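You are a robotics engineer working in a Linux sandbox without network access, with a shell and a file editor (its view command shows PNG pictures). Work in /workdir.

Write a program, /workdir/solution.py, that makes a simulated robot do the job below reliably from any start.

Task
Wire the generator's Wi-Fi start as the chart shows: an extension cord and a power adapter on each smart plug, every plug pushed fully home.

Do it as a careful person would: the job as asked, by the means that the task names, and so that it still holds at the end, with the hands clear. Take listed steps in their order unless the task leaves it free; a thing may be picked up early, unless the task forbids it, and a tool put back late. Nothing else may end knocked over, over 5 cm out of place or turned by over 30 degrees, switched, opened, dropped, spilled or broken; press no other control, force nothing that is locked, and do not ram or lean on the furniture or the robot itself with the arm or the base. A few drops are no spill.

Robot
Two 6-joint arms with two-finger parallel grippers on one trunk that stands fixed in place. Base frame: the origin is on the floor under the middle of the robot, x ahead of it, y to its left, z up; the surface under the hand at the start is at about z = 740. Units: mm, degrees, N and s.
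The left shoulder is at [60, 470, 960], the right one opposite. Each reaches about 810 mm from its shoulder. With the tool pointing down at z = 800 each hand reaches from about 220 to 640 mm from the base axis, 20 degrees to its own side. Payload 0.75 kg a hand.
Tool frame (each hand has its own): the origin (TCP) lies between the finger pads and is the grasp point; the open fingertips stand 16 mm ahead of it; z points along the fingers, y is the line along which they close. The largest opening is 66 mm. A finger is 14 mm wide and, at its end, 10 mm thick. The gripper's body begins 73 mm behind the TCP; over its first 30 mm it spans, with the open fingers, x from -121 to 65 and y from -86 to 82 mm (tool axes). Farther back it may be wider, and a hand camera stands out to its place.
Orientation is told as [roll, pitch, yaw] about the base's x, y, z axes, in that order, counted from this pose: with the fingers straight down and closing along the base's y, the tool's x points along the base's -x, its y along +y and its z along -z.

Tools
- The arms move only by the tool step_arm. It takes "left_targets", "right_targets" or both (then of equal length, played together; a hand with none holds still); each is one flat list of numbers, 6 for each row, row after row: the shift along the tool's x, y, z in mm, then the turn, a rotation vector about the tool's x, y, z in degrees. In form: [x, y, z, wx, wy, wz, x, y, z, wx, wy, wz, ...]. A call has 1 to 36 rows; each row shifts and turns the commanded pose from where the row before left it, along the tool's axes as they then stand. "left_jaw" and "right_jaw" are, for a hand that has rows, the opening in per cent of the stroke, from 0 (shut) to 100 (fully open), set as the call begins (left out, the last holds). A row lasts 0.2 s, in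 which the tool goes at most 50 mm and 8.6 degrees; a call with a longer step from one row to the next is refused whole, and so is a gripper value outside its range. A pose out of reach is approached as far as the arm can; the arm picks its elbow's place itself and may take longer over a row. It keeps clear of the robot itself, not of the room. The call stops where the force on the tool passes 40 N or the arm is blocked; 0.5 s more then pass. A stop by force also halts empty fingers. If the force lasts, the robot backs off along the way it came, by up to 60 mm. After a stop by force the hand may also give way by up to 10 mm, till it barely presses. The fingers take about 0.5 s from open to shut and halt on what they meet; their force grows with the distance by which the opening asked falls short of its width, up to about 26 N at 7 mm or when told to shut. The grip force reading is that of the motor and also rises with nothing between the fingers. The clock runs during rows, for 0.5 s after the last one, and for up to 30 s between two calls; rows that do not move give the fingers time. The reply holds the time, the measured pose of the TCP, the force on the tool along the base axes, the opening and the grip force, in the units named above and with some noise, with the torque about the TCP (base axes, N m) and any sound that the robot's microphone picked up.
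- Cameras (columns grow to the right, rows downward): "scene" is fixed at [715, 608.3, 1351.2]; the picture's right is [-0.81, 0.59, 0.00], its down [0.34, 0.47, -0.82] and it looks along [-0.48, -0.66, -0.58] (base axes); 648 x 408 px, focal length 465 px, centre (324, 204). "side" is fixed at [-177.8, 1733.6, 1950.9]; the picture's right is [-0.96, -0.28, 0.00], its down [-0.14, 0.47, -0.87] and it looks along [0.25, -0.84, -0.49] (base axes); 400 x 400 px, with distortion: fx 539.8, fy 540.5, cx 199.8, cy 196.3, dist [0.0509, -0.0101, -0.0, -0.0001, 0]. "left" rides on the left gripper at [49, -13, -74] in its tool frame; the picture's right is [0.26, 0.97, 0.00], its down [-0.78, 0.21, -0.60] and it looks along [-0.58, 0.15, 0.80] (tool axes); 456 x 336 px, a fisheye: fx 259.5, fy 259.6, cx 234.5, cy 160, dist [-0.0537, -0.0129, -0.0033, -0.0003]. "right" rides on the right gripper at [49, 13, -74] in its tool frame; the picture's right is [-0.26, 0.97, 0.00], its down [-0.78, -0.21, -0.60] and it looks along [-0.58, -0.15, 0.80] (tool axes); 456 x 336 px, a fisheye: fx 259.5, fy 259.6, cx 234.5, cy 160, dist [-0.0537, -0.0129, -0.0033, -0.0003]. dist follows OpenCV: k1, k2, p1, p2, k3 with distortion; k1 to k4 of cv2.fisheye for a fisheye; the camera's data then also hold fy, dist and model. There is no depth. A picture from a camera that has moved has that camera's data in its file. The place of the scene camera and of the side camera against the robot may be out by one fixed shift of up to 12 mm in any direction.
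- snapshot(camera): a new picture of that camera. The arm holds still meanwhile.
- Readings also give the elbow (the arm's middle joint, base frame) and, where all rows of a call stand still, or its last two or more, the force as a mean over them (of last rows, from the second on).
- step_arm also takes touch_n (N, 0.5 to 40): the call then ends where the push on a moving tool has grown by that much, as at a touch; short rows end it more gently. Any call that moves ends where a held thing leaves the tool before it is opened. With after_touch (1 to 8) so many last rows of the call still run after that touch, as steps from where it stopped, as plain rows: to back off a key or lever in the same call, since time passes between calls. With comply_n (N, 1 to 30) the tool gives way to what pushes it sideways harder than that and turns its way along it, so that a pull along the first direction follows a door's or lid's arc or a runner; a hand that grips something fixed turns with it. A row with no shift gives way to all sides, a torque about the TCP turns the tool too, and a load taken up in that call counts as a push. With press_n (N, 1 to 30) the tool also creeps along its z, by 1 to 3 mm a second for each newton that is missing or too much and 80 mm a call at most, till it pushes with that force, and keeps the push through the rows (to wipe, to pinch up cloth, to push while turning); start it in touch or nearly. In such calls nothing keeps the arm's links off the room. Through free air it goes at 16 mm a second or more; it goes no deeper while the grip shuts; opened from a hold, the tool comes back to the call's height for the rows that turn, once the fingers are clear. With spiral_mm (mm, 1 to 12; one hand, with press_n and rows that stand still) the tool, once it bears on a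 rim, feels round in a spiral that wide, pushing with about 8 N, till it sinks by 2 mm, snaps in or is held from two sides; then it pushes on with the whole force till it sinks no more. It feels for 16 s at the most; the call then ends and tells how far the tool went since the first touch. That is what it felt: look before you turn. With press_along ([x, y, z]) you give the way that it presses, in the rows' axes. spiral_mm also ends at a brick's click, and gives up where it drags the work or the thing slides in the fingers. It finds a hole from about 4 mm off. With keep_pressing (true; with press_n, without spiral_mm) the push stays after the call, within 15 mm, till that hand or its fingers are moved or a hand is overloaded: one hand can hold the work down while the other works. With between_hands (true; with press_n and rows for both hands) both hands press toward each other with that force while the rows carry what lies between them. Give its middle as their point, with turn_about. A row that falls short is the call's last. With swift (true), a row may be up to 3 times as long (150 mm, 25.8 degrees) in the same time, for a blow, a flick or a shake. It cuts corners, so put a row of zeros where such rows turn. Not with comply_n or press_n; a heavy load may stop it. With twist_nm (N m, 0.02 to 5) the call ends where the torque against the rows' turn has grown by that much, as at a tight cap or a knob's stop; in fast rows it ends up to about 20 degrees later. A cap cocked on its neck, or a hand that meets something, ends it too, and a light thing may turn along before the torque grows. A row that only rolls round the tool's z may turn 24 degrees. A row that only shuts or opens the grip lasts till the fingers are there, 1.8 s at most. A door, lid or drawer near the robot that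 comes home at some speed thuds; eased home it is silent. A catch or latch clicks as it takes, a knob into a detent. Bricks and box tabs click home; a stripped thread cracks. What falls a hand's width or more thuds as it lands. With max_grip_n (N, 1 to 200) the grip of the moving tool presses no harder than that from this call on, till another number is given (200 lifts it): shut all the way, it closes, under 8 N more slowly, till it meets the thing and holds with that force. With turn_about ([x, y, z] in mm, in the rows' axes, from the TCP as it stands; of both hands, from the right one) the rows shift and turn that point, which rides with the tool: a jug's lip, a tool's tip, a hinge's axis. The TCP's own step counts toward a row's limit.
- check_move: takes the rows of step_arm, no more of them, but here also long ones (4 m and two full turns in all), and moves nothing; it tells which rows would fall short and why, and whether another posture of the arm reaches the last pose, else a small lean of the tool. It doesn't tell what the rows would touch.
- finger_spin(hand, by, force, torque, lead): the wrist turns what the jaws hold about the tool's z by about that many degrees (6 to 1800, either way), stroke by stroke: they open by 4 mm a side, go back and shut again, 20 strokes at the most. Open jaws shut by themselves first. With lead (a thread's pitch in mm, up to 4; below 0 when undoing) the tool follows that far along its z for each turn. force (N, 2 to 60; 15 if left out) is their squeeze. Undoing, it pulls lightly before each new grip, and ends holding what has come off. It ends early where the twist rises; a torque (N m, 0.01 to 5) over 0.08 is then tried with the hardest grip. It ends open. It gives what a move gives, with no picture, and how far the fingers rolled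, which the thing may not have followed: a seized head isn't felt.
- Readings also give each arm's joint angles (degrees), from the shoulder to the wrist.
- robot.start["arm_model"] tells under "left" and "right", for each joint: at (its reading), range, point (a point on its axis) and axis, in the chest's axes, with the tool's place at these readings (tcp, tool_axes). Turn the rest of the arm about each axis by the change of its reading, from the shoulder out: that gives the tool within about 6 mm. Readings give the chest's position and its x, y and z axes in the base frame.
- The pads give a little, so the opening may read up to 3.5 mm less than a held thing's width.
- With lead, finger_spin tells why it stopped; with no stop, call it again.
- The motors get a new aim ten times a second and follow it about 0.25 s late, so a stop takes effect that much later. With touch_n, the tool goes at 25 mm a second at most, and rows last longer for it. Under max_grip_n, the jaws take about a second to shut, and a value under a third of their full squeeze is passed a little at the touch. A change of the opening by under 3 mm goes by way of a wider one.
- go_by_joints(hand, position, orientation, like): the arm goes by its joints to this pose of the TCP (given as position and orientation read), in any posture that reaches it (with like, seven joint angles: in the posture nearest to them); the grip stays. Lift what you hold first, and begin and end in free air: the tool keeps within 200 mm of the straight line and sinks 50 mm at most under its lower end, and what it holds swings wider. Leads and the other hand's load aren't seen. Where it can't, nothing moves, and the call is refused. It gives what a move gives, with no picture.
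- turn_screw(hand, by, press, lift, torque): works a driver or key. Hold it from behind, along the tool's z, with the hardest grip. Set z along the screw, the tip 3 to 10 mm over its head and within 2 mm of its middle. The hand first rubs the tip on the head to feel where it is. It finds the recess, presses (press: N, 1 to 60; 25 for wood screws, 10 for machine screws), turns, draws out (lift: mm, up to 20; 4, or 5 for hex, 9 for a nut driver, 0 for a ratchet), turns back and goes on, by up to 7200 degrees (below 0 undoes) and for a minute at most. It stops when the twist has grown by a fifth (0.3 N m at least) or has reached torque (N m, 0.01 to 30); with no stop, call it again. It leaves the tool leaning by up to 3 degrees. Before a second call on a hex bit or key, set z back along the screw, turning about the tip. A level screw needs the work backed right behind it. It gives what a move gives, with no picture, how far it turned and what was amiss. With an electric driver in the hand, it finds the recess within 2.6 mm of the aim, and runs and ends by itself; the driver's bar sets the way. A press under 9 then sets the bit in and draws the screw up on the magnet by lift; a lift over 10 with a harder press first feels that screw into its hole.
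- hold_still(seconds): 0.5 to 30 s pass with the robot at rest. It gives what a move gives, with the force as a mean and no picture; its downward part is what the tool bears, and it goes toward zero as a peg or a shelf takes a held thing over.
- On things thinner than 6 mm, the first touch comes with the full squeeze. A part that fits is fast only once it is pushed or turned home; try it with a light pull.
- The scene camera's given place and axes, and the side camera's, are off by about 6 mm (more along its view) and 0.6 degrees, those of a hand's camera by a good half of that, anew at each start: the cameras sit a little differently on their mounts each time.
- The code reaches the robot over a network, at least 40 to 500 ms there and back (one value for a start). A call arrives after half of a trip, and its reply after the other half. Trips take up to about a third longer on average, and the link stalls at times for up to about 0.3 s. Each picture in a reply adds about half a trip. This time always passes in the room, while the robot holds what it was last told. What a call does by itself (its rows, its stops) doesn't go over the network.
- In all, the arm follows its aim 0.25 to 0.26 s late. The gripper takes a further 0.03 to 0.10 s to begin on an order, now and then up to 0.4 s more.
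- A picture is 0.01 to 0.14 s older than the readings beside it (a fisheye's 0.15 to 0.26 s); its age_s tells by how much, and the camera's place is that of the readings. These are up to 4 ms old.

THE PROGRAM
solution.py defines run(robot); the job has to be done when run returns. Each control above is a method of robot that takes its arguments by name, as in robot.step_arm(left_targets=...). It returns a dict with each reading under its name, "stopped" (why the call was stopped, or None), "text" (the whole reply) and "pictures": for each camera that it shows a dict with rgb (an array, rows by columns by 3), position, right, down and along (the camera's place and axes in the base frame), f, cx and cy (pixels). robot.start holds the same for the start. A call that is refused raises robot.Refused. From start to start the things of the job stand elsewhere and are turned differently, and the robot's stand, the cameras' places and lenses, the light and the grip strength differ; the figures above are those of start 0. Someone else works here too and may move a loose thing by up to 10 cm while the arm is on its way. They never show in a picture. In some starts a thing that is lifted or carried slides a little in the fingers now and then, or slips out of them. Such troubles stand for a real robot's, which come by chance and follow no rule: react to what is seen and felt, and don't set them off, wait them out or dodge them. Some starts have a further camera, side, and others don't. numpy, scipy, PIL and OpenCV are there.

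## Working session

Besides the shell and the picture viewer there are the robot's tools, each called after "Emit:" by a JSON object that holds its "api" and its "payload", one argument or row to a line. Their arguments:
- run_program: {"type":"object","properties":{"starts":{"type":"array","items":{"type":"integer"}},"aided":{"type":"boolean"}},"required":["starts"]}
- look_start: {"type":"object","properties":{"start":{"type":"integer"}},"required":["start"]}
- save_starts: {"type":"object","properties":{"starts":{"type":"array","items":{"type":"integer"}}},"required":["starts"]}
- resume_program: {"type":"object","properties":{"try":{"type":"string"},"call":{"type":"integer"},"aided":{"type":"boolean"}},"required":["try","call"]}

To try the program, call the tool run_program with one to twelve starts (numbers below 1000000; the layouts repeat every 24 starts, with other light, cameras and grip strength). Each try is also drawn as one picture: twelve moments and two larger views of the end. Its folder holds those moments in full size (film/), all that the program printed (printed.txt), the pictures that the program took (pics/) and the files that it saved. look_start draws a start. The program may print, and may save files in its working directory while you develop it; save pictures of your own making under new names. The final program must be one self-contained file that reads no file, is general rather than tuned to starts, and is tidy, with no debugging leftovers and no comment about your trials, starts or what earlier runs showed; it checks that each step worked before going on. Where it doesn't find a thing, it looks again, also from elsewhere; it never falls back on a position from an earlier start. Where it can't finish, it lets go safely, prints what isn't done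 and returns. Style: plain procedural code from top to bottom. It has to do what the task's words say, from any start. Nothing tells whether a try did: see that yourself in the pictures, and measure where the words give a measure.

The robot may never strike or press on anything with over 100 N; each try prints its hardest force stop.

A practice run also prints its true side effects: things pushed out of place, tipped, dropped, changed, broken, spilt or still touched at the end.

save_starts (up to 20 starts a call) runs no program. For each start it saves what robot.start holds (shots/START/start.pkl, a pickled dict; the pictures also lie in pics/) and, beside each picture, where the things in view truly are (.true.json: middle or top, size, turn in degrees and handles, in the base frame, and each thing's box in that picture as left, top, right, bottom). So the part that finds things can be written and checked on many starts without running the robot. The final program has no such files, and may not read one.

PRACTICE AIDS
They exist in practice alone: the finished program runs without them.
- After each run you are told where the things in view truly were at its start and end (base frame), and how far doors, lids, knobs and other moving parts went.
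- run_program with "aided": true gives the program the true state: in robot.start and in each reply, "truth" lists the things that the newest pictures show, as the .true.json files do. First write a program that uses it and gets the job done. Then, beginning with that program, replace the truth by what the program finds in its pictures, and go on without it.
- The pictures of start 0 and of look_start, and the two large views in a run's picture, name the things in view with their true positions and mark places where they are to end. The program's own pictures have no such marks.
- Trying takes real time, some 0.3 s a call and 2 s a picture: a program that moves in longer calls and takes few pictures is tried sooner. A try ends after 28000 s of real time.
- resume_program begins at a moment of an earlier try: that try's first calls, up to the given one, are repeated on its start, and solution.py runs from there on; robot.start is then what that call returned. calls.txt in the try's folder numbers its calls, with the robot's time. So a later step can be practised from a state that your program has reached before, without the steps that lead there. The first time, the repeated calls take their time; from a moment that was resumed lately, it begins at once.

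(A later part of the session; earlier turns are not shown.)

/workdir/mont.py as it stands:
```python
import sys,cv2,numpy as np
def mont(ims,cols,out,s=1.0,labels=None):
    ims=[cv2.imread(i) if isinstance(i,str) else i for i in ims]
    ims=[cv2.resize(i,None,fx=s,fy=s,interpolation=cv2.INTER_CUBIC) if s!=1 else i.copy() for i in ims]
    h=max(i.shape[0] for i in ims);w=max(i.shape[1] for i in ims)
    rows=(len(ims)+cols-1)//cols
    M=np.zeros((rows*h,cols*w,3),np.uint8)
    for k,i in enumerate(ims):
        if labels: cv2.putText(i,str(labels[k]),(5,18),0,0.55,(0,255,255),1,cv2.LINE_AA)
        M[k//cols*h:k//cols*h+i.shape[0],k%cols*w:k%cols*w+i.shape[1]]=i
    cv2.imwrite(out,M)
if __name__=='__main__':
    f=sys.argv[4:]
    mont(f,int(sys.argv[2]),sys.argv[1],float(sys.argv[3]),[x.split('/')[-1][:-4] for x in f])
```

Emit:
{"api": "run_program", "payload": {
  "starts": [0,2,3]
}}

```text
start 0: the program ran to its end; ended at 1529 s after 695 calls; force stops 0; side effects: none; picture: runs/027_start0/film.png
truly, at the start (base frame, mm): short orange extension cord middle [344.0, 224.0, 749.0]; short orange cord socket middle [392.0, 80.0, 750.0], turned -149.0 degrees; short orange cord plug middle [452.0, 105.0, 751.0], turned -149.0 degrees; short green extension cord middle [305.0, 222.0, 748.0]; short green cord socket middle [265.0, 74.0, 750.0], turned 175.0 degrees; short green cord plug middle [314.0, 63.0, 753.0], turned 172.0 degrees; adapter lead middle [453.0, -323.0, 743.0]; power adapter middle [432.0, -165.0, 755.0], turned 17.0 degrees; barrel plug middle [493.0, -144.0, 746.0], turned 17.0 degrees; adapter lead middle [246.0, -427.0, 742.0]; power adapter middle [286.0, -256.0, 755.0], turned -24.0 degrees; barrel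 plug middle [345.0, -279.0, 746.0], turned -24.0 degrees; green taped smart plug middle [419.0, -11.0, 755.0], turned 168.0 degrees; red taped smart plug middle [520.0, -49.0, 755.0], turned -172.0 degrees; wiring chart middle [710.0, -22.0, 873.0], turned -95.0 degrees
truly, at the end (base frame, mm): short orange extension cord middle [322.0, 205.0, 750.0]; short orange cord socket middle [405.0, 58.0, 756.0], turned -159.0 degrees; short orange cord plug middle [463.0, 268.0, 754.0], turned -41.0 degrees; short green extension cord middle [299.0, 182.0, 748.0]; short green cord socket middle [332.0, 32.0, 755.0], turned -159.0 degrees; short green cord plug middle [426.0, 75.0, 750.0], turned -128.0 degrees; adapter lead middle [460.0, -382.0, 762.0]; power adapter middle [372.0, -227.0, 757.0], turned 40.0 degrees; barrel plug middle [550.0, -289.0, 792.0], turned 61.0 degrees; adapter lead middle [442.0, -290.0, 758.0]; power adapter middle [360.0, -42.0, 755.0], turned 21.0 degrees; barrel plug middle [550.0, -351.0, 791.0], turned 151.0 degrees; green taped smart plug middle [340.0, -4.0, 755.0], turned -159.0 degrees; red taped smart plug middle [414.0, 21.0, 755.0], turned -160.0 degrees
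Trouble with the green socket: the arm fell short.
Trouble with the STOP adapter: something is in the way at the red smart plug.
Trouble with the STOP adapter: something is in the way at the red smart plug.
Trouble with the green plug: the green plug is out of reach.
Trouble with the green plug: the green plug is out of reach.
Trouble with the orange plug: the orange plug is not seen in the fingers.
Trouble with the orange plug: the orange plug is not seen in the fingers.
Trouble with the STOP adapter: something is in the way at the red smart plug.
Trouble with the STOP adapter: the hand does not settle over the red smart plug.
Trouble with the green plug: the green plug is out of reach.
Trouble with the green plug: the green plug is out of reach.
Trouble with the orange plug: the orange plug is not seen in the fingers.
Trouble with the orange plug: the fingers did not shut squarely on the orange plug.
Not plugged in: STOP adapter, green plug, orange plug.

start 2: the program ran to its end; ended at 1604 s after 725 calls; force stops 0; side effects: none; picture: runs/027_start2/film.png
truly, at the start (base frame, mm): short orange extension cord middle [518.0, 210.0, 744.0]; short orange cord socket middle [453.0, 93.0, 750.0], turned 140.0 degrees; short orange cord plug middle [494.0, 49.0, 750.0], turned 140.0 degrees; short green extension cord middle [289.0, 232.0, 745.0]; short green cord socket middle [294.0, 80.0, 750.0], turned -167.0 degrees; short green cord plug middle [355.0, 86.0, 750.0], turned -167.0 degrees; adapter lead middle [451.0, -388.0, 743.0]; power adapter middle [461.0, -213.0, 755.0], turned -14.0 degrees; barrel plug middle [524.0, -226.0, 746.0], turned -14.0 degrees; adapter lead middle [315.0, -476.0, 743.0]; power adapter middle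 [320.0, -301.0, 755.0], turned -12.0 degrees; barrel plug middle [383.0, -312.0, 746.0], turned -12.0 degrees; green taped smart plug middle [410.0, -43.0, 755.0], turned -164.0 degrees; red taped smart plug middle [530.0, -61.0, 755.0], turned -170.0 degrees
truly, at the end (base frame, mm): short orange extension cord middle [592.0, 343.0, 889.0]; short orange cord socket middle [523.0, 288.0, 770.0], turned 92.0 degrees; short orange cord plug middle [598.0, 231.0, 797.0], turned 91.0 degrees; short green extension cord middle [417.0, 183.0, 745.0]; short green cord socket middle [418.0, 37.0, 755.0], turned -167.0 degrees; short green cord plug middle [390.0, 31.0, 750.0], turned 160.0 degrees; adapter lead middle [464.0, -316.0, 762.0]; power adapter middle [302.0, -189.0, 755.0], turned -4.0 degrees; barrel plug middle [600.0, -289.0, 791.0], turned 75.0 degrees; adapter lead middle [472.0, -298.0, 757.0]; power adapter middle [435.0, -40.0, 755.0], turned 13.0 degrees; barrel plug middle [600.0, -351.0, 792.0], turned 60.0 degrees; red taped smart plug middle [300.0, -147.0, 755.0], turned 176.0 degrees; green taped smart plug middle [421.0, 0.0, 756.0], turned -167.0 degrees
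Trouble with the orange socket: something is in the way at the orange socket.
Trouble with the orange socket: something is in the way at the orange socket.
Trouble with the green plug: the green plug is out of reach.
Trouble with the green plug: the green plug is out of reach.
Trouble with the orange plug: something is in the way at the orange plug.
Trouble with the orange plug: the orange plug is not seen in the fingers.
Trouble with the orange socket: the orange socket is not where it was.
Trouble with the orange socket: something is in the way at the orange socket.
Trouble with the green plug: the green plug is out of reach.
Trouble with the green plug: the green plug is out of reach.
Trouble with the orange plug: the orange plug does not enter the outlet.
Not plugged in: orange socket, green plug.

start 3: the program ran to its end; ended at 1591 s after 762 calls; force stops 0; side effects: none; picture: runs/027_start3/film.png
truly, at the start (base frame, mm): short orange extension cord middle [503.0, 201.0, 744.0]; short orange cord socket middle [441.0, 64.0, 750.0], turned 163.0 degrees; short orange cord plug middle [496.0, 39.0, 750.0], turned 163.0 degrees; short green extension cord middle [376.0, 342.0, 745.0]; short green cord socket middle [337.0, 194.0, 750.0], turned 176.0 degrees; short green cord plug middle [396.0, 183.0, 750.0], turned 176.0 degrees; adapter lead middle [472.0, -279.0, 743.0]; power adapter middle [460.0, -97.0, 755.0], turned -28.0 degrees; barrel plug middle [517.0, -126.0, 746.0], turned -28.0 degrees; adapter lead middle [408.0, -450.0, 743.0]; power adapter middle [369.0, -279.0, 755.0], turned 2.0 degrees; barrel plug middle [433.0, -274.0, 746.0], turned 2.0 degrees; green taped smart plug middle [375.0, -9.0, 755.0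], turned 176.0 degrees; red taped smart plug middle [577.0, 0.0, 755.0], turned -159.0 degrees
truly, at the end (base frame, mm): short orange extension cord middle [361.0, 181.0, 752.0]; short orange cord socket middle [383.0, 17.0, 754.0], turned 2.0 degrees; short orange cord plug middle [360.0, 106.0, 759.0], turned 89.0 degrees; short green extension cord middle [591.0, 325.0, 808.0]; short green cord socket middle [477.0, 214.0, 755.0], turned 147.0 degrees; short green cord plug middle [598.0, 219.0, 796.0], turned 89.0 degrees; adapter lead middle [516.0, -261.0, 765.0]; power adapter middle [386.0, -62.0, 757.0], turned 2.0 degrees; barrel plug middle [600.0, -239.0, 791.0], turned -6.0 degrees; adapter lead middle [458.0, -141.0, 757.0]; power adapter middle [434.0, 147.0, 755.0], turned -33.0 degrees; barrel plug middle [600.0, -301.0, 791.0], turned 74.0 degrees; green taped smart plug middle [453.0, 185.0, 755.0], turned 147.0 degrees; red taped smart plug middle [380.0, -20.0, 756.0], turned -178.0 degrees
Trouble with the START barrel: the START barrel does not enter the relay.
Trouble with the STOP barrel: the STOP barrel does not enter the relay.
Trouble with the orange socket: something is in the way at the orange socket.
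Trouble with the orange socket: the orange socket is out of reach.
Trouble with the orange plug: the orange plug does not enter the outlet.
Trouble with the orange plug: something is in the way at the orange plug.
Trouble with the orange plug: the fingers did not shut squarely on the orange plug.
Trouble with the orange plug: the fingers did not shut squarely on the orange plug.
Not plugged in: orange plug.
```

```bash
cd /workdir; tail -qn1 runs/027*/trace.txt; cat > tr.sh <<'E'
#!/bin/bash
# tr.sh RUN FROM TO
awk -v a=$2 -v b=$3 '$1>=a && $1<=b' /workdir/runs/$1/trace.txt | grep -v "checkpoint\| sight \|within_reach\|check_grasp" | sed 's/  */ /g; s/\[ /[/g; s/ \]/]/g; s/-0\. /0 /g; s/\. / /g' | cut -d' ' -f2,4- | cut -c1-${4:-150}
E
chmod +x tr.sh; grep -h "TROUBLE\| join\|plug_into\|fetch" runs/027_start0/trace.txt | cut -c1-100 | head -24; ./tr.sh 027_start0 90 230
```

```text
 695  1529  end: real 1683 s, cpu 351 s
 725  1604  end: real 1663 s, cpu 297 s
 762  1590  end: real 1802 s, cpu 301 s
  18    86  plug_into_box START barrel relay START
  56   158  plug_into_box STOP barrel relay STOP
  59   166     fetch right STOP barrel . 0
  76   199     fetch right STOP barrel . 0
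  89   224     fetch right STOP barrel . 0
 129   305  join green socket 0 green smart plug [0. 0. 0.]/180
 153   360     TROUBLE the arm fell short
 163   382  join green socket 0 green smart plug [0. 0. 0.]/180
 241   512  join green smart plug 180 START adapter [-37.   0.   0.]/0
 300   623  join orange socket 0 red smart plug [0. 0. 0.]/180
 365   757  join red smart plug 180 STOP adapter [-37.   0.   0.]/0
 391   816     TROUBLE something is in the way at the red smart plug
 401   839  join red smart plug 180 STOP adapter [-37.   0.   0.]/0
 427   891     TROUBLE something is in the way at the red smart plug
 437   912  plug_into_box green plug outlet START
 452   953     fetch left green plug . 0
 452   953     fetch left green plug . 0
 452   953     fetch left green plug . 8
 452   953     TROUBLE the green plug is out of reach
 459   970  plug_into_box green plug outlet START
 486  1044     fetch left green plug . 0
 486  1044     fetch left green plug . 0
 486  1044     fetch left green plug . 8
 486  1044     TROUBLE the green plug is out of reach
91 fit m0.99 sh1.00 d [-0.5 -0.5 1 0.1 -0.2 -0.3]
92 run_up miss [-1.1 -2.1 -2.1 0.4 0.3 -0.3]
93 fit m0.98 sh1.00 d [-1.9 0.6 0.9 -0.4 0.2 -0.2]
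94 run_up miss [-0.7 -0.5 -0.7 -0.1 -0.1 0.]
95 fit m0.98 sh1.00 d [-1.5 0.2 1 -0.2 -0.2 0.1]
96 before shutting: miss (base) [0.1 -0.3 -0.5] F [2.4 -1.4 3.1]
98 opening 11.9
98 put_down right [361 -208 746.]/124
100 let_go right
102 find right STOP barrel
104 take right STOP barrel G((-12, 0) f0 s-5 t35) True
106 fit m0.98 sh1.00 d [0.1 0.2 1.1 -0.4 0.2 -0.1]
107 run_up miss [-0.9 -0.7 0.3 0.1 -0.2 -0.]
108 fit m0.96 sh1.00 d [-0.3 0.1 0.9 0.1 -0.1 -0.]
109 before shutting: miss (base) [0.8 1.1 0.7] F [-1.1 -0.9 1.3]
111 opening 12.1
112 fit m0.91 sh0.58 d [-0.5 0 0.1 0.7 0.6 0.]
112 fit m0.85 sh0.55 d [1.5 0.2 0.4 0.5 -2.6 0.6]
112 fit m0.88 sh0.58 d [-1.8 -0.2 -1.6 0.8 5.5 -1.]
112 pads [-15.5 0.1 5.5] lean 36
113 insert right relay [0 31 0.]/150
114 fit m0.73 sh0.57 d [-0.1 0.1 -0.4 0.2 -0.2 0.1]
114 fit m0.71 sh0.55 d [2 0.3 -0.5 -0.1 -1.9 0.8]
114 fit m0.66 sh0.58 d [-1.4 -0.1 -0.3 0.3 2.3 -0.6]
114 pads [-15.4 0.1 5.9] lean 35
116 fit m0.95 sh0.74 d [-0.9 -1.2 0.4 -0.2 0.1 0.1]
116 pair [0.96, 0.95] dX [-1 -1.2 0.4 -0.2 0.2 0.1] slip [0 0 0 -0.1 0.1 -0.1]
116 tips [-5.3 1.8 -0.3] ang [-0.1 -0.4 0.2]
116 enter right relay [0 31 0.]/150 [546 -325 778.]/-0
117 run_up miss [2 -2.4 2.2 0.6 0.2 -0.4]
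118 pair [0.95, 0.96] dX [0.1 0.2 0 0 0 -0.2] slip [0 0 0 -0.1 0 0.1]
118 tips [-0.6 3.1 -0.5] ang [0.1 -0.2 0.7]
119 run_up miss [0.6 -0.3 0.1 0.1 0.2 0.1]
120 pair [0.95, 0.96] dX [-0.1 0 0 -0.1 0.1 0.1] slip [-0.1 0 0 0.1 0 -0.1]
120 tips [-1 0.2 0.2] ang [0.2 -0.1 -0.1]
122 pair [0.95, 0.95] dX [0.1 0.2 -0.2 0.1 0 0.1] slip [0 0 -0.1 0 0 0.1]
122 tips [2.2 0.3 -0.] ang [0.4 -0.2 -0.3]
122 push_home right relay [0 31 0.]/150 [546 -324 778.]/-0
123 r p[535.7 -287.7 804.] F[-1.7 -1.7 6.7] o12.1
124 r p[535.6 -287.7 802.3] F[0.2 -0.4 9.9] o12.1
125 TEXT ['heard: snap']
125 r p[535.5 -287.9 798.7] F[6.8 0 8.5] o12.1
126 r p[535.5 -288.1 798.8] F[3.5 1.9 -1.1] o12.1
127 pair [0.96, 0.96] dX [-0.1 -0.5 0.3 -0.1 0.1 0.1] slip [0 -0.1 0 0 0.1 -0.1]
127 tips [8 0.3 -0.] ang [0 -0.3 -0.4]
127 let_go right
129 join green socket 0 green smart plug [0 0 0.]/180
129 park right
130 find left green socket
132 stand_by left
133 pick right green smart plug
133 find right green smart plug
135 take right green smart plug G((-18.5, 5.1) f0 s0 t29) True
137 fit m0.98 sh1.00 d [-0.3 -0.7 2 -0.4 -0.3 -0.1]
138 run_up miss [-2.9 0.6 0.1 -0.3 -0.4 -0.2]
139 fit m0.98 sh1.00 d [-0.3 -0.3 1.9 -0.3 0.2 0.]
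140 before shutting: miss (base) [-0.9 -1.2 -0.2] F [-1.5 -1.8 4.1]
142 opening 61.1
143 fit m0.94 sh0.82 d [1.4 0.1 2.5 0 0 -0.1]
143 fit m0.94 sh0.82 d [0.4 0.1 6.5 0 -11.9 -0.1]
143 fit m0.94 sh0.82 d [1.6 0.1 -1.6 -0.1 11.8 -0.1]
143 pads [-18.8 4.9 -4.6] lean 29
143 stand_by right
144 pick left green socket 0
144 find left green socket
146 take left green socket G((-14, 0) f0 s10 t43) True
148 fit m0.90 sh1.00 d [1.7 1 1.6 -1.1 -0.6 -0.]
149 run_up miss [2.5 0.5 -2.7 0.5 0.1 0.1]
150 fit m0.86 sh1.00 d [-0.5 0.2 1.7 0.1 -0.9 0.2]
151 run_up miss [0.2 -0.8 0.2 -0.1 0 0.1]
152 fit m0.86 sh1.00 d [-0.3 0.2 1.8 -0.7 -0.6 -0.]
153 TEXT ["left hand out of reach, approached as far as the arm can: row 2 (row 2: the arm would meet the robot's body; short by 4.0 mm and 0.0 degree
153 TROUBLE the arm fell short
153 recover
155 lay_down right
155 put_down right [336 -114 756.]/90
157 let_go right
159 park right
160 let_go left
162 park left
163 join green socket 0 green smart plug [0 0 0.]/180
163 park right
164 find left green socket
166 stand_by left
167 pick right green smart plug
167 find right green smart plug
169 take right green smart plug G((-18.5, 5.1) f0 s0 t32) True
171 fit m0.99 sh1.00 d [-0.9 -0.5 0.7 -0.3 0.1 -0.1]
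172 run_up miss [2 1.5 -1.5 -0.5 0.3 -0.2]
173 fit m0.99 sh1.00 d [-0.2 0 1 -0.3 0.3 0.]
174 run_up miss [-0.8 0 0.1 0.3 0 -0.1]
175 fit m0.98 sh1.00 d [0.1 0 1 0 0.1 -0.]
176 before shutting: miss (base) [0.1 -1.4 0.2] F [-0.1 1.8 1.]
178 opening 61.3
179 fit m0.95 sh0.83 d [1.4 0.3 1.2 -0.3 -0.2 0.2]
179 fit m0.95 sh0.83 d [0.6 0.3 5.2 -0.2 -11.9 0.1]
179 fit m0.95 sh0.84 d [1.3 0.3 -2.8 -0.4 11.4 0.2]
179 pads [-18.6 4.9 -3.1] lean 32
179 stand_by right
180 pick left green socket 0
180 find left green socket
182 take left green socket G((-14, 0) f0 s5 t35) True
184 fit m0.91 sh1.00 d [0.9 0 0.5 1.1 -0.3 0.3]
185 run_up miss [-4.1 -0.1 4.6 -0.5 0.2 -0.2]
186 fit m0.87 sh1.00 d [-0.2 0.3 1.1 -0.8 -0.7 -0.]
187 run_up miss [3.3 -0.7 0.6 0.3 0.5 0.5]
188 fit m0.89 sh1.00 d [0.1 0.2 1 0.1 -0.1 0.]
189 run_up miss [-0.6 0.4 0.5 -0.3 0 0.3]
190 fit m0.89 sh1.00 d [0 0.1 1 0.2 -0.2 0.1]
191 before shutting: miss (base) [0.3 0 0.1] F [-1.2 1.6 0.9]
193 opening 26.1
194 fit m0.81 sh0.72 d [-0.2 -0.5 1.3 0.8 -0.3 -2.1]
194 fit m0.77 sh0.71 d [0.5 -0.6 2.2 0.7 -7.8 -2.2]
194 fit m0.80 sh0.72 d [-0.7 -0.2 -0.8 1 9.1 -1.8]
194 pads [-15.3 0 0.9] lean 35
197 insert right green socket [0 0 0.]/180
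198 fit m0.96 sh0.83 d [0 0 0 -0.1 0 -0.1]
198 fit m0.96 sh0.83 d [-0.8 -0.1 4 -0.1 -11.8 -0.1]
198 fit m0.96 sh0.84 d [-0.1 0 -4.1 -0.1 11.8 0.]
198 pads [-18.6 4.9 -3.1] lean 32
199 fit m0.55 sh0.71 d [0.3 -0.1 0.1 -0.4 1.1 -0.3]
199 fit m0.53 sh0.73 d [1.3 -0.7 0.8 2.1 -4.4 -1.3]
199 fit m0.56 sh0.71 d [0.2 -0.1 -0.3 -0.3 4.4 -0.3]
199 pads [-15.9 -0.1 -0.2] lean 27
202 fit m0.24 sh0.32 d [0.3 0.7 -0.5 -0.1 0 -0.2]
202 pair [0.96, 0.21, 0.58, 0.93] dX [0.9 0.4 0.2 -0.5 1.5 -0.2] slip [0 0 0 0 0.1 0.] [-0.2 0.1 0 -0.1 0.5 0.]
202 tips [-11 2.9 -5.7] ang [-0.3 2.6 0.4]
202 enter right green socket [0 0 0.]/180 [15 0 15.]/3
203 run_up miss [-5.2 -1.4 2.6 0.3 -0.8 0.1]
205 pair [0.96, 0.24, 0.59, 0.95] dX [-0.1 -0.1 -0.1 0.1 0.8 -0.1] slip [0 0 0 0 -0.1 0.] [-0.1 0 0 0.2 0.7 0.1]
205 tips [-6.1 1.6 -5.4] ang [0.5 1.5 0.1]
206 run_up miss [-0.2 -0.5 0.2 0 -0.3 0.1]
208 pair [0.96, 0.15, 0.57, 0.95] dX [0 -0.2 -1 0 0.5 0.1] slip [0 0 0 0 0.1 -0.] [0 -0.1 -0.6 -0.1 0.4 0.1]
208 tips [-1.4 0.3 0.6] ang [0 0.8 -0.2]
211 pair [0.96, 0.08, 0.49, 0.92] dX [0 0 0.3 0.2 1.1 0.5] slip [0 0 0 0 -0.1 0.] [0.1 0.1 0.3 0.1 1.1 0.4]
211 tips [0.1 0.2 0.5] ang [0.3 2.2 -0.8]
212 run_up miss [-0.8 0.3 -0.2 -0.1 0.1 0.2]
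214 pair [0.96, 0.25, 0.57, 0.94] dX [0.1 0.2 -0.4 0 0.3 -0.] slip [0 0 0 0 0.1 -0.] [-0.2 0 -0.4 -0.3 0.3 -0.1]
214 tips [-1.9 -0.8 0.3] ang [-0.1 0.2 -0.1]
217 pair [0.96, 0.17, 0.49, 0.92] dX [0.1 0.1 0.4 -0.3 1 0.1] slip [0 0 0.1 0 -0.3 0.] [0.4 0.1 0.2 0.1 1 0.1]
217 tips [0.4 -0.9 -0.] ang [-0.2 1.6 -0.5]
218 run_up miss [-0.1 0 -0.2 0.1 0 0.1]
220 pair [0.96, 0.29, 0.58, 0.93] dX [-0.5 -0.1 -0.7 0.4 0.4 -0.1] slip [0 0 0 0 0 -0.] [-0.7 0 -0.7 0.1 0.4 -0.2]
220 tips [-1.3 -0.8 0.9] ang [0.4 0.4 0.2]
221 run_up miss [-0.3 -0.2 -0.5 0 0 0.1]
223 pair [0.96, 0.3, 0.56, 0.93] dX [0.1 0.1 -0.5 -0.3 0.5 -0.1] slip [0 0 0 0 0 -0.] [0 0 -0.4 -0.3 0.5 -0.1]
223 tips [-1.7 0 0.9] ang [-0.3 0.5 0.1]
226 pair [0.97, 0.02, 0.56, 0.93] dX [1.1 -0.4 0 -0.4 0.3 -0.2] slip [0 0 0 0 0.1 -0.] [0 0 -0.2 -0.3 0.4 0.]
226 tips [1.9 0.5 0.2] ang [-0.5 1.1 0.1]
226 push_home right green socket [0 0 0.]/180 [15 1 17.]/3
227 l p[398.2 21.4 790.8] F[-2.1 6.9 0.1] o26.1 r p[394.1 -32.1 788.3] F[-2.1 -7.9 -0.1] o61.3
228 l p[396.6 19.7 791.2] F[-1 12.2 -0.1] o26.1 r p[392.6 -28.9 788.5] F[-3.7 -14.3 0.1] o61.3
229 l p[396.9 19.5 791.3] F[-2.3 15.9 0.6] o25.8 r p[392.8 -28.1 789.] F[-1.7 -18.4 -0.7] o61.3
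230 l p[397 19.5 791.3] F[-1.3 19.6 1.2] o25.8 r p[392.8 -27.2 788.9] F[-1.4 -21.9 -0.8] o61.3
```

View /workdir/runs/027_start0/film.png

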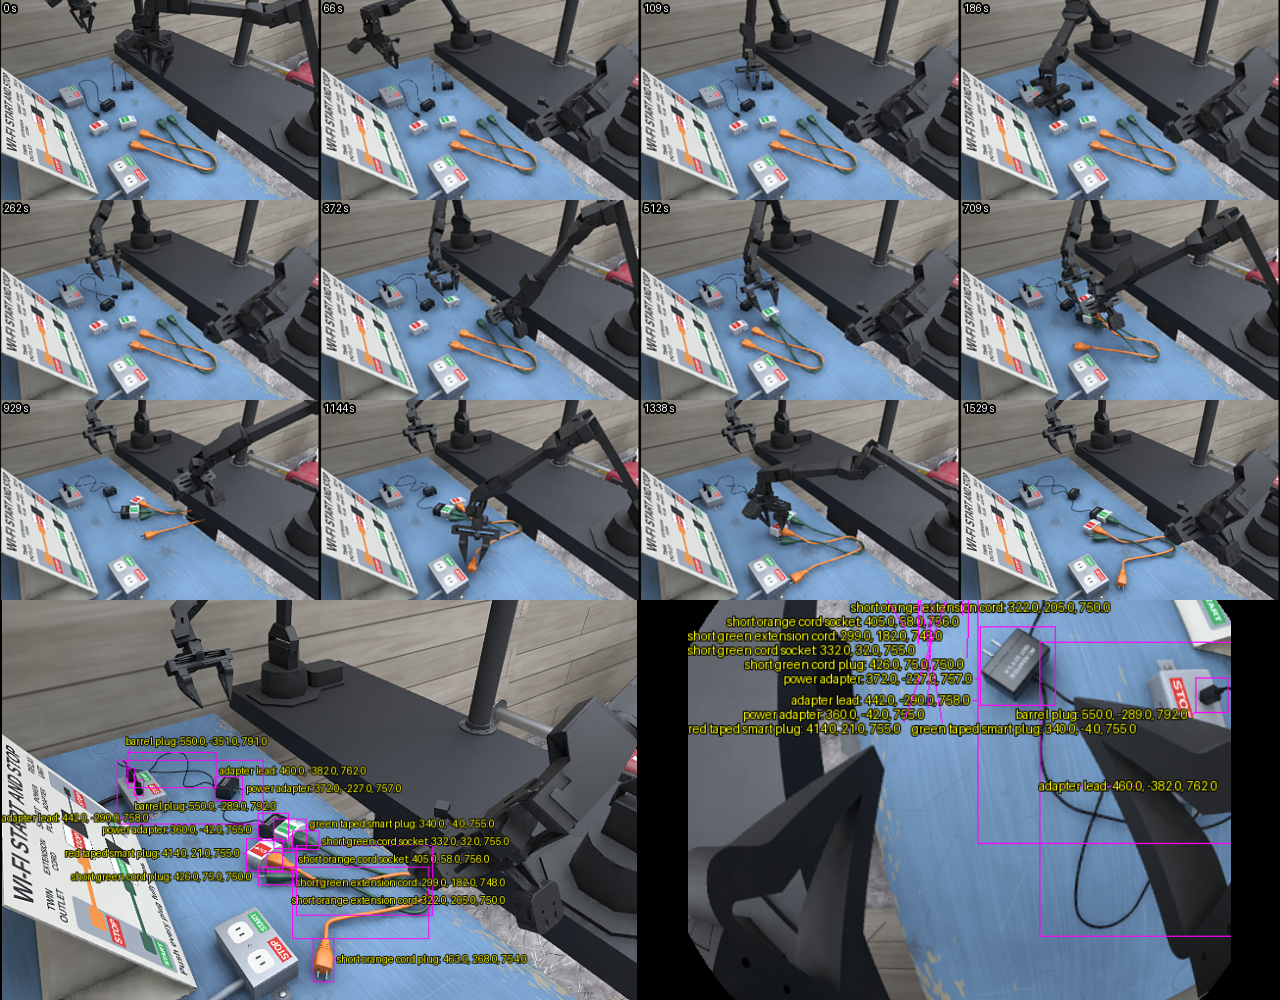

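```bash
cd /workdir; ./tr.sh 027_start0 231 240; ./tr.sh 027_start0 380 392;  ./tr.sh 027_start0 493 540 | grep -v "^[0-9]* fit m0.9"; python3 show.py 027_start0 '[194,199,204,205,225,226,384,388,390,439,441,445]' 1
```

```text
231 TEXT ['heard: snap']
231 l p[396.2 18.4 791.7] F[-1.4 23.7 -1.1] o25.8 r p[391.9 -24.3 789.1] F[0.8 -22.7 1.1] o61.3
232 l p[396.7 18.5 791.8] F[-0.6 0.8 2.6] o25.8 r p[392.3 -24.4 789.1] F[0.1 0.4 -4.1] o61.3
234 pair [0.96, 0.0, 0.55, 0.94] dX [-1.7 0.5 0 0.1 0.9 0.8] slip [0 0 0.1 -0.1 -0.3 -0.] [0 0.3 0.1 0.2 0.7 0.7]
234 tips [15.4 0.1 -0.1] ang [0.2 0.4 -0.2]
234 let_go left
236 park left
237 lay_down right
237 put_down right [397 -26 756.]/90
239 let_go right
380 pick left red smart plug 180
380 find left red smart plug
382 take left red smart plug G((-18.5, 5.1) f180 s0 t39) True
384 fit m0.97 sh1.00 d [-0.2 -0.6 1.7 -0.6 0 0.1]
385 run_up miss [-0.3 -1.4 0 0.1 0.3 0.2]
386 fit m0.96 sh1.00 d [0.2 -0.3 1.7 -0.3 0.3 0.2]
387 run_up miss [-0.4 -1.2 0.5 0.2 0 0.1]
388 fit m0.97 sh1.00 d [0.2 -0.2 1.7 -0.1 0 -0.]
389 run_up miss [0 -0.6 0.4 0.2 0.2 0.1]
390 fit m0.97 sh1.00 d [0.4 -0.1 1.9 -0.1 0 0.]
391 TROUBLE something is in the way at the red smart plug
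391 recover
493 plug_into_box orange plug outlet STOP
493 park right
494 pick left orange plug
494 find left orange plug
496 take left orange plug G((-14, 0) f0 s0 t35) True
500 run_up miss [0.8 2.3 0.6 -0.8 0.3 -0.2]
502 run_up miss [-0.9 0.7 -0.9 0 -0.1 0.3]
504 before shutting: miss (base) [0.5 -0.4 0.6] F [-1.7 2.7 2.1]
506 opening 25.7
507 fit m0.82 sh0.78 d [-0.8 0 1.1 1.1 0 -0.5]
507 fit m0.79 sh0.77 d [-0.3 -0.2 2.9 1.3 -9.2 -0.7]
507 fit m0.80 sh0.77 d [-1.4 0.2 -0.9 1 9.5 -0.2]
507 pads [-14.7 -0.1 1.] lean 35
508 insert left outlet [0 31 0.]/180
509 fit m0.37 sh0.77 d [0 -0.1 0.8 -0.5 -0.9 -0.5]
509 fit m0.33 sh0.78 d [1.7 -0.3 0.9 -1.6 -1.7 -1.3]
509 fit m0.29 sh0.78 d [0.4 0.2 0.9 0.4 3.3 -0.2]
509 TROUBLE the orange plug is not seen in the fingers
509 recover
510 let_go right
512 park right
514 lay_down left
514 put_down left [476 223 750.]/-3
516 let_go left
518 park left
520 plug_into_box orange plug outlet STOP
520 park right
521 pick left orange plug
521 find left orange plug
523 take left orange plug G((-14, 0) f0 s0 t35) True
527 run_up miss [-2.1 -0.4 -0.1 -0.1 -1.1 0.]
529 before shutting: miss (base) [0.6 0.8 0.5] F [-3.5 3 2.9]
531 opening 25.6
532 fit m0.85 sh0.78 d [-1.6 -0.1 1 0.3 0.3 -0.5]
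532 fit m0.82 sh0.78 d [-1.2 -0.3 3 -0.8 -9.6 -0.8]
532 fit m0.81 sh0.78 d [-2.1 0.2 -0.8 1 9.2 -0.]
532 pads [-13.8 0 1.] lean 35
533 insert left outlet [0 31 0.]/180
534 fit m0.37 sh0.77 d [-0.1 -0.2 0.3 -0.6 -0.6 -0.6]
534 fit m0.28 sh0.77 d [2 0.7 1 -1.9 -1.3 0.1]
534 fit m0.30 sh0.77 d [0.3 0.5 0.9 0.8 3.4 0.6]
534 TROUBLE the orange plug is not seen in the fingers
534 recover
535 let_go right
537 park right
539 lay_down left
539 put_down left [478 274 750.]/-7
```

View /workdir/v/a.png

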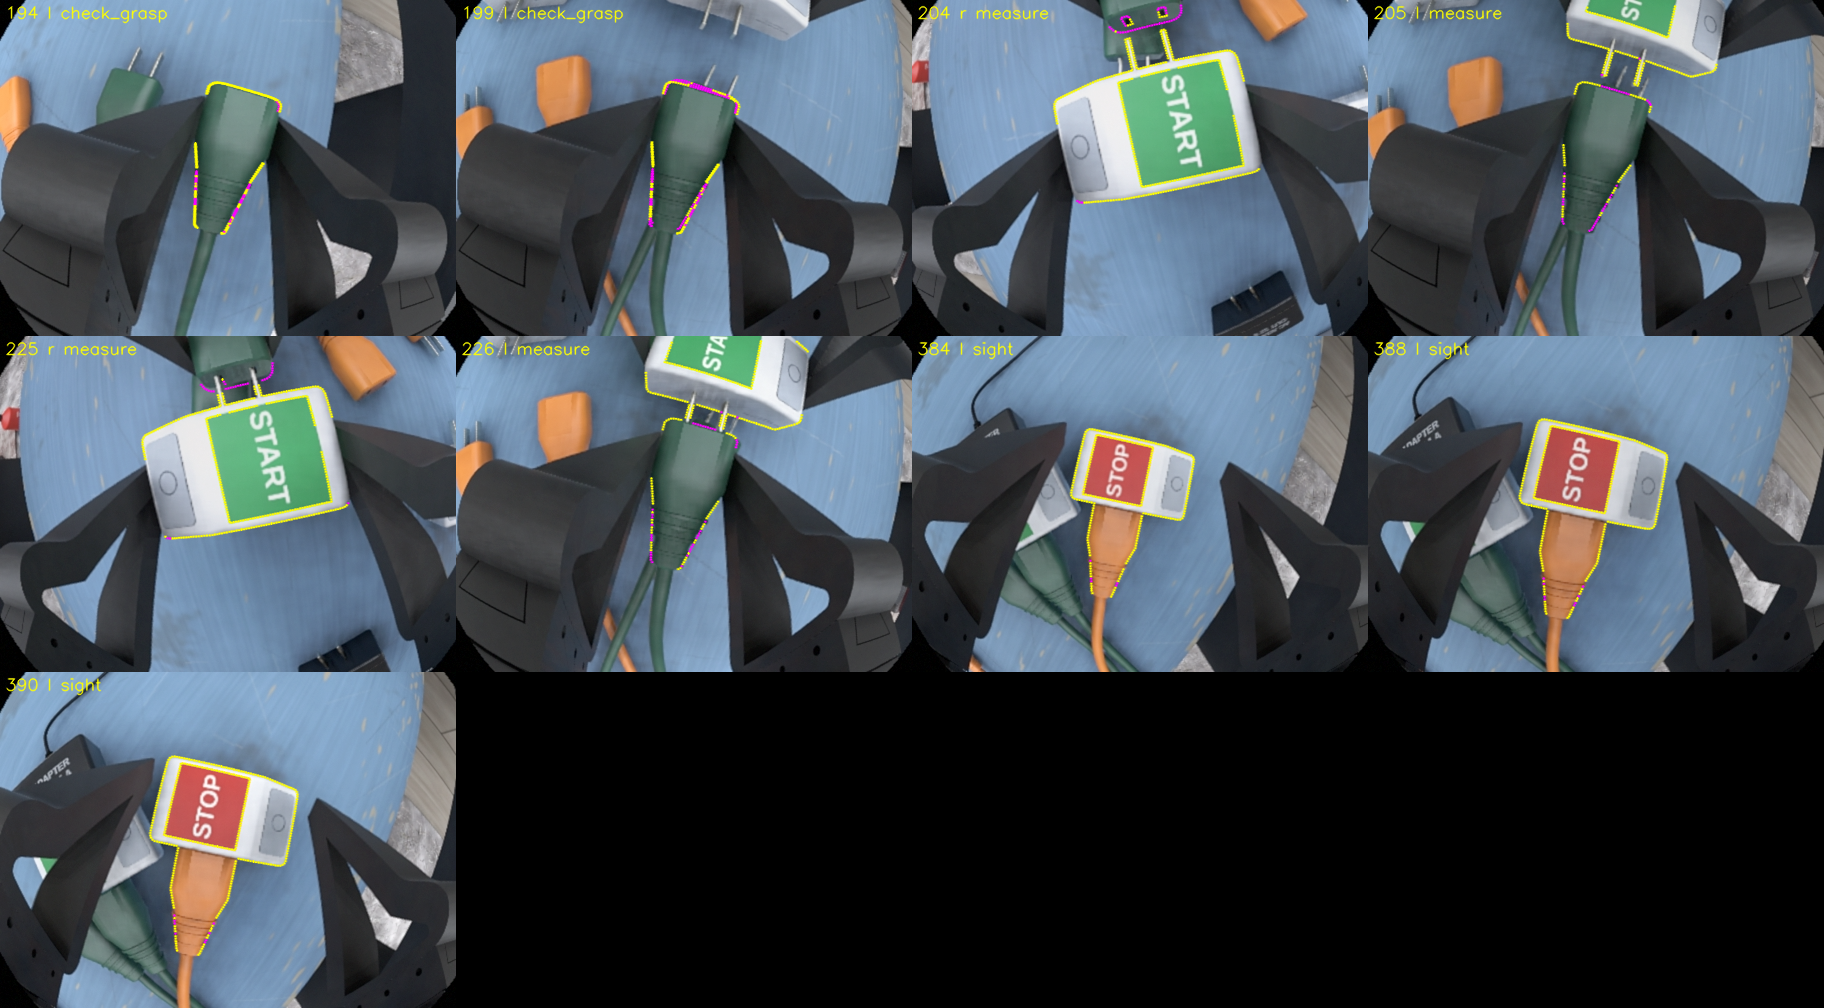

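```bash
cd /workdir; for s in 0 2 3; do echo == $s; grep -h "TROUBLE\| join\|plug_into\|put_down\| take\|snap" runs/027_start$s/trace.txt | sed 's/  */ /g' | cut -d' ' -f2,4- | cut -c1-75 | head -62 | awk '{printf "%s | ", $0} END {print ""}'; done; python3 - <<'E'
from mont import mont
import glob
mont([f for s in (2,3) for f in sorted(glob.glob(f'runs/027_start{s}/film/*'))[5:11]],3,'v/a.png',.95,None)
E
```

```text
== 0
18 plug_into_box START barrel relay START | 21 take right START barrel G((-12, 0) f0 s0 t35) True | 52 TEXT ['heard: snap'] | 56 plug_into_box STOP barrel relay STOP | 59 take right STOP barrel G((-12, 0) f0 s0 t0) False | 70 put_down right [ 441. -209. 746.]/92 | 76 take right STOP barrel G((-12, 0) f0 s0 t12) False | 83 put_down right [ 385. -209. 746.]/119 | 89 take right STOP barrel G((-12, 0) f180 s0 t-43) False | 98 put_down right [ 361. -208. 746.]/124 | 104 take right STOP barrel G((-12, 0) f0 s-5 t35) True | 125 TEXT ['heard: snap'] | 129 join green socket 0 green smart plug [0. 0. 0.]/180 | 135 take right green smart plug G((-18.5, 5.1) f0 s0 t29) True | 146 take left green socket G((-14, 0) f0 s10 t43) True | 153 TROUBLE the arm fell short | 155 put_down right [ 336. -114. 756.]/90 | 163 join green socket 0 green smart plug [0. 0. 0.]/180 | 169 take right green smart plug G((-18.5, 5.1) f0 s0 t32) True | 182 take left green socket G((-14, 0) f0 s5 t35) True | 231 TEXT ['heard: snap'] | 237 put_down right [397. -26. 756.]/90 | 241 join green smart plug 180 START adapter [-37. 0. 0.]/0 | 247 take right START adapter G((-18, 0) f0 s0 t39) True | 260 take left green smart plug G((-18.5, 5.1) f180 s0 t32) True | 290 TEXT ['heard: snap'] | 296 put_down left [400. -18. 756.]/90 | 300 join orange socket 0 red smart plug [0. 0. 0.]/180 | 312 take right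 red smart plug G((-18.5, 5.1) f0 s0 t35) True | 325 take left orange socket G((-14, 0) f0 s-10 t32) True | 355 TEXT ['heard: snap'] | 361 put_down right [ 293. -104. 756.]/104 | 365 join red smart plug 180 STOP adapter [-37. 0. 0.]/0 | 371 take right STOP adapter G((-18, 0) f0 s0 t29) True | 382 take left red smart plug G((-18.5, 5.1) f180 s0 t39) True | 391 TROUBLE something is in the way at the red smart plug | 393 put_down right [ 382. -245. 755.]/90 | 401 join red smart plug 180 STOP adapter [-37. 0. 0.]/0 | 407 take right STOP adapter G((-18, 0) f0 s0 t35) True | 422 take left red smart plug G((-18.5, 5.1) f180 s0 t39) True | 427 TROUBLE something is in the way at the red smart plug | 429 put_down right [ 379. -242. 755.]/90 | 437 plug_into_box green plug outlet START | 452 TROUBLE the green plug is out of reach | 459 plug_into_box green plug outlet START | 486 TROUBLE the green plug is out of reach | 493 plug_into_box orange plug outlet STOP | 496 take left orange plug G((-14, 0) f0 s0 t35) True | 509 TROUBLE the orange plug is not seen in the fingers | 514 put_down left [476. 223. 750.]/-3 | 520 plug_into_box orange plug outlet STOP | 523 take left orange plug G((-14, 0) f0 s0 t35) True | 534 TROUBLE the orange plug is not seen in the fingers | 539 put_down left [478. 274. 750.]/-7 | 546 join red smart plug 180 STOP adapter [-37. 0. 0.]/0 | 552 take right red smart plug G((-18.5, 22) f90 s12 t-12) False | 561 put_down right [328. 72. 756.]/79 | 568 take left red smart plug G((-18.5, 22) f90 s0 t0) False | 573 TROUBLE something is in the way at the red smart plug | 580 join red smart plug 180 STOP adapter [-37. 0. 0.]/0 | 583 take left red smart plug G((-18.5, 22) f90 s0 t0) False | 590 put_down left [403. 67. 756.]/95 | 
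== 2
18 plug_into_box START barrel relay START | 21 take right START barrel G((-12, 0) f0 s0 t35) True | 44 TEXT ['heard: snap'] | 48 plug_into_box STOP barrel relay STOP | 51 take right STOP barrel G((-12, 0) f0 s0 t0) False | 60 put_down right [ 507. -259. 746.]/76 | 66 take right STOP barrel G((-12, 0) f0 s0 t35) True | 85 TEXT ['heard: snap'] | 89 join green socket 0 green smart plug [0. 0. 0.]/180 | 95 take right green smart plug G((-18.5, 5.1) f0 s0 t29) True | 106 take left green socket G((-14, 0) f0 s-5 t35) True | 138 TEXT ['heard: snap'] | 144 put_down right [396. -0. 756.]/74 | 148 join green smart plug 180 START adapter [-37. 0. 0.]/0 | 154 take right START adapter G((-18, 0) f0 s0 t35) True | 167 take left green smart plug G((-18.5, 5.1) f180 s0 t35) True | 218 TEXT ['heard: snap'] | 224 put_down left [420. 10. 756.]/90 | 228 join orange socket 0 red smart plug [0. 0. 0.]/180 | 234 take right red smart plug G((-18.5, 22) f90 s0 t-24) False | 241 put_down right [538. -70. 756.]/100 | 247 take right red smart plug G((-18.5, 5.1) f0 s0 t35) True | 260 take left orange socket G((-14, 0) f0 s10 t32) True | 265 TROUBLE something is in the way at the orange socket | 267 put_down right [ 335. -115. 756.]/89 | 275 join orange socket 0 red smart plug [0. 0. 0.]/180 | 281 take right red smart plug G((-18.5, 5.1) f0 s0 t35) True | 294 take left orange socket G((-14, 0) f0 s10 t32) True | 299 TROUBLE something is in the way at the orange socket | 301 put_down right [ 285. -138. 756.]/90 | 309 join red smart plug 180 STOP adapter [-37. 0. 0.]/0 | 315 take right STOP adapter G((-18, 0) f0 s0 t35) True | 326 take left red smart plug G((-18.5, 5.1) f180 s0 t35) True | 368 TEXT ['heard: snap'] | 374 put_down left [309. 35. 756.]/89 | 378 plug_into_box green plug outlet START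 | 381 TROUBLE the green plug is out of reach | 388 plug_into_box green plug outlet START | 391 TROUBLE the green plug is out of reach | 398 plug_into_box orange plug outlet STOP | 404 take right orange plug G((-14, 0) f180 s-12 t35) False | 409 TROUBLE something is in the way at the orange plug | 417 plug_into_box orange plug outlet STOP | 420 take left orange plug G((-14, 0) f0 s12 t24) False | 429 put_down left [492. 10. 750.]/-99 | 435 take left orange plug G((-14, 0) f180 s12 t-35) False | 444 put_down left [411. 116. 750.]/-123 | 450 take left orange plug G((-14, 0) f0 s-5 t32) True | 460 TROUBLE the orange plug is not seen in the fingers | 465 put_down left [569. 301. 750.]/-107 | 470 join orange socket 0 red smart plug [0. 0. 0.]/180 | 475 take left orange socket G((-40, 0) f0 s0 t0) False | 486 put_down left [488. 252. 750.]/-110 | 494 take left orange socket G((-40, 0) f0 s-12 t24) False | 501 put_down left [552. 288. 750.]/-87 | 510 take right red smart plug G((-18.5, 5.1) f0 s0 t35) True | 523 take left orange socket G((-14, 0) f0 s0 t35) True | 539 TROUBLE the orange socket is not where it was | 541 put_down right [ 309. -132. 756.]/89 | 549 join orange socket 0 red smart plug [0. 0. 0.]/180 | 552 take left orange socket G((-40, 0) f0 s-12 t24) False | 563 TROUBLE something is in the way at the orange socket | 
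== 3
18 plug_into_box START barrel relay START | 21 take right START barrel G((-12, 0) f0 s0 t35) True | 73 TROUBLE the START barrel does not enter the relay | 75 put_down right [ 464. -283. 746.]/-128 | 83 plug_into_box START barrel relay START | 86 take right START barrel G((-12, 0) f0 s0 t32) True | 108 TEXT ['heard: snap'] | 112 plug_into_box STOP barrel relay STOP | 115 take right STOP barrel G((-12, 0) f0 s0 t35) True | 179 TROUBLE the STOP barrel does not enter the relay | 181 put_down right [ 460. -339. 746.]/169 | 189 plug_into_box STOP barrel relay STOP | 192 take right STOP barrel G((-12, 0) f0 s0 t35) True | 215 TEXT ['heard: snap'] | 219 join green socket 0 green smart plug [0. 0. 0.]/180 | 225 take right green smart plug G((-18.5, 5.1) f0 s0 t35) True | 240 take left green socket G((-14, 0) f0 s10 t35) True | 277 TEXT ['heard: snap'] | 283 put_down right [369. 5. 756.]/91 | 287 join green smart plug 180 START adapter [-37. 0. 0.]/0 | 293 take right START adapter G((-18, 0) f0 s0 t35) True | 308 take left green smart plug G((-18.5, 5.1) f180 s0 t32) True | 341 TEXT ['heard: snap'] | 347 put_down left [342. 38. 756.]/90 | 351 join orange socket 0 red smart plug [0. 0. 0.]/180 | 354 take left orange socket G((-40, 0) f0 s0 t0) False | 361 TROUBLE something is in the way at the orange socket | 368 join orange socket 0 red smart plug [0. 0. 0.]/180 | 371 TROUBLE the orange socket is out of reach | 378 join red smart plug 180 STOP adapter [-37. 0. 0.]/0 | 384 take right red smart plug G((-18.5, 22) f90 s0 t-35) False | 393 put_down right [360. 175. 756.]/170 | 403 take right STOP adapter G((-18, 0) f0 s0 t32) True | 414 take left red smart plug G((-18.5, 5.1) f180 s0 t35) True | 454 TEXT ['heard: snap'] | 460 put_down left [452. -33. 756.]/90 | 464 plug_into_box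 green plug outlet START | 467 take left green plug G((-40, 0) f0 s0 t24) False | 476 put_down left [413. 49. 750.]/-80 | 482 take left green plug G((-14, 0) f0 s0 t35) True | 512 TEXT ['heard: snap'] | 516 plug_into_box orange plug outlet STOP | 519 take left orange plug G((-40, 0) f180 s0 t-12) False | 526 put_down left [543. 47. 750.]/-78 | 532 take left orange plug G((-14, 0) f0 s0 t35) True | 592 TROUBLE the orange plug does not enter the outlet | 597 put_down left [460. 273. 750.]/-144 | 602 plug_into_box orange plug outlet STOP | 621 take left orange plug G((-40, 0) f0 s0 t-12) False | 630 put_down left [446. 265. 750.]/-108 | 636 take left orange plug G((-14, 0) f0 s0 t35) True | 641 TROUBLE something is in the way at the orange plug | 648 join orange socket 0 red smart plug [0. 0. 0.]/180 | 654 take right red smart plug G((-18.5, 5.1) f0 s0 t35) True | 667 take left orange socket G((-14, 0) f0 s10 t35) True | 696 TEXT ['heard: snap'] | 702 put_down right [386. 6. 756.]/103 | 706 plug_into_box orange plug outlet STOP | 721 take left orange plug G((-14, 0) f0 s0 t35) True | 730 TROUBLE the fingers did not shut squarely on the orange plug | 738 plug_into_box orange plug outlet STOP | 741 take left orange plug G((-14, 0) f0 s0 t35) True | 
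```

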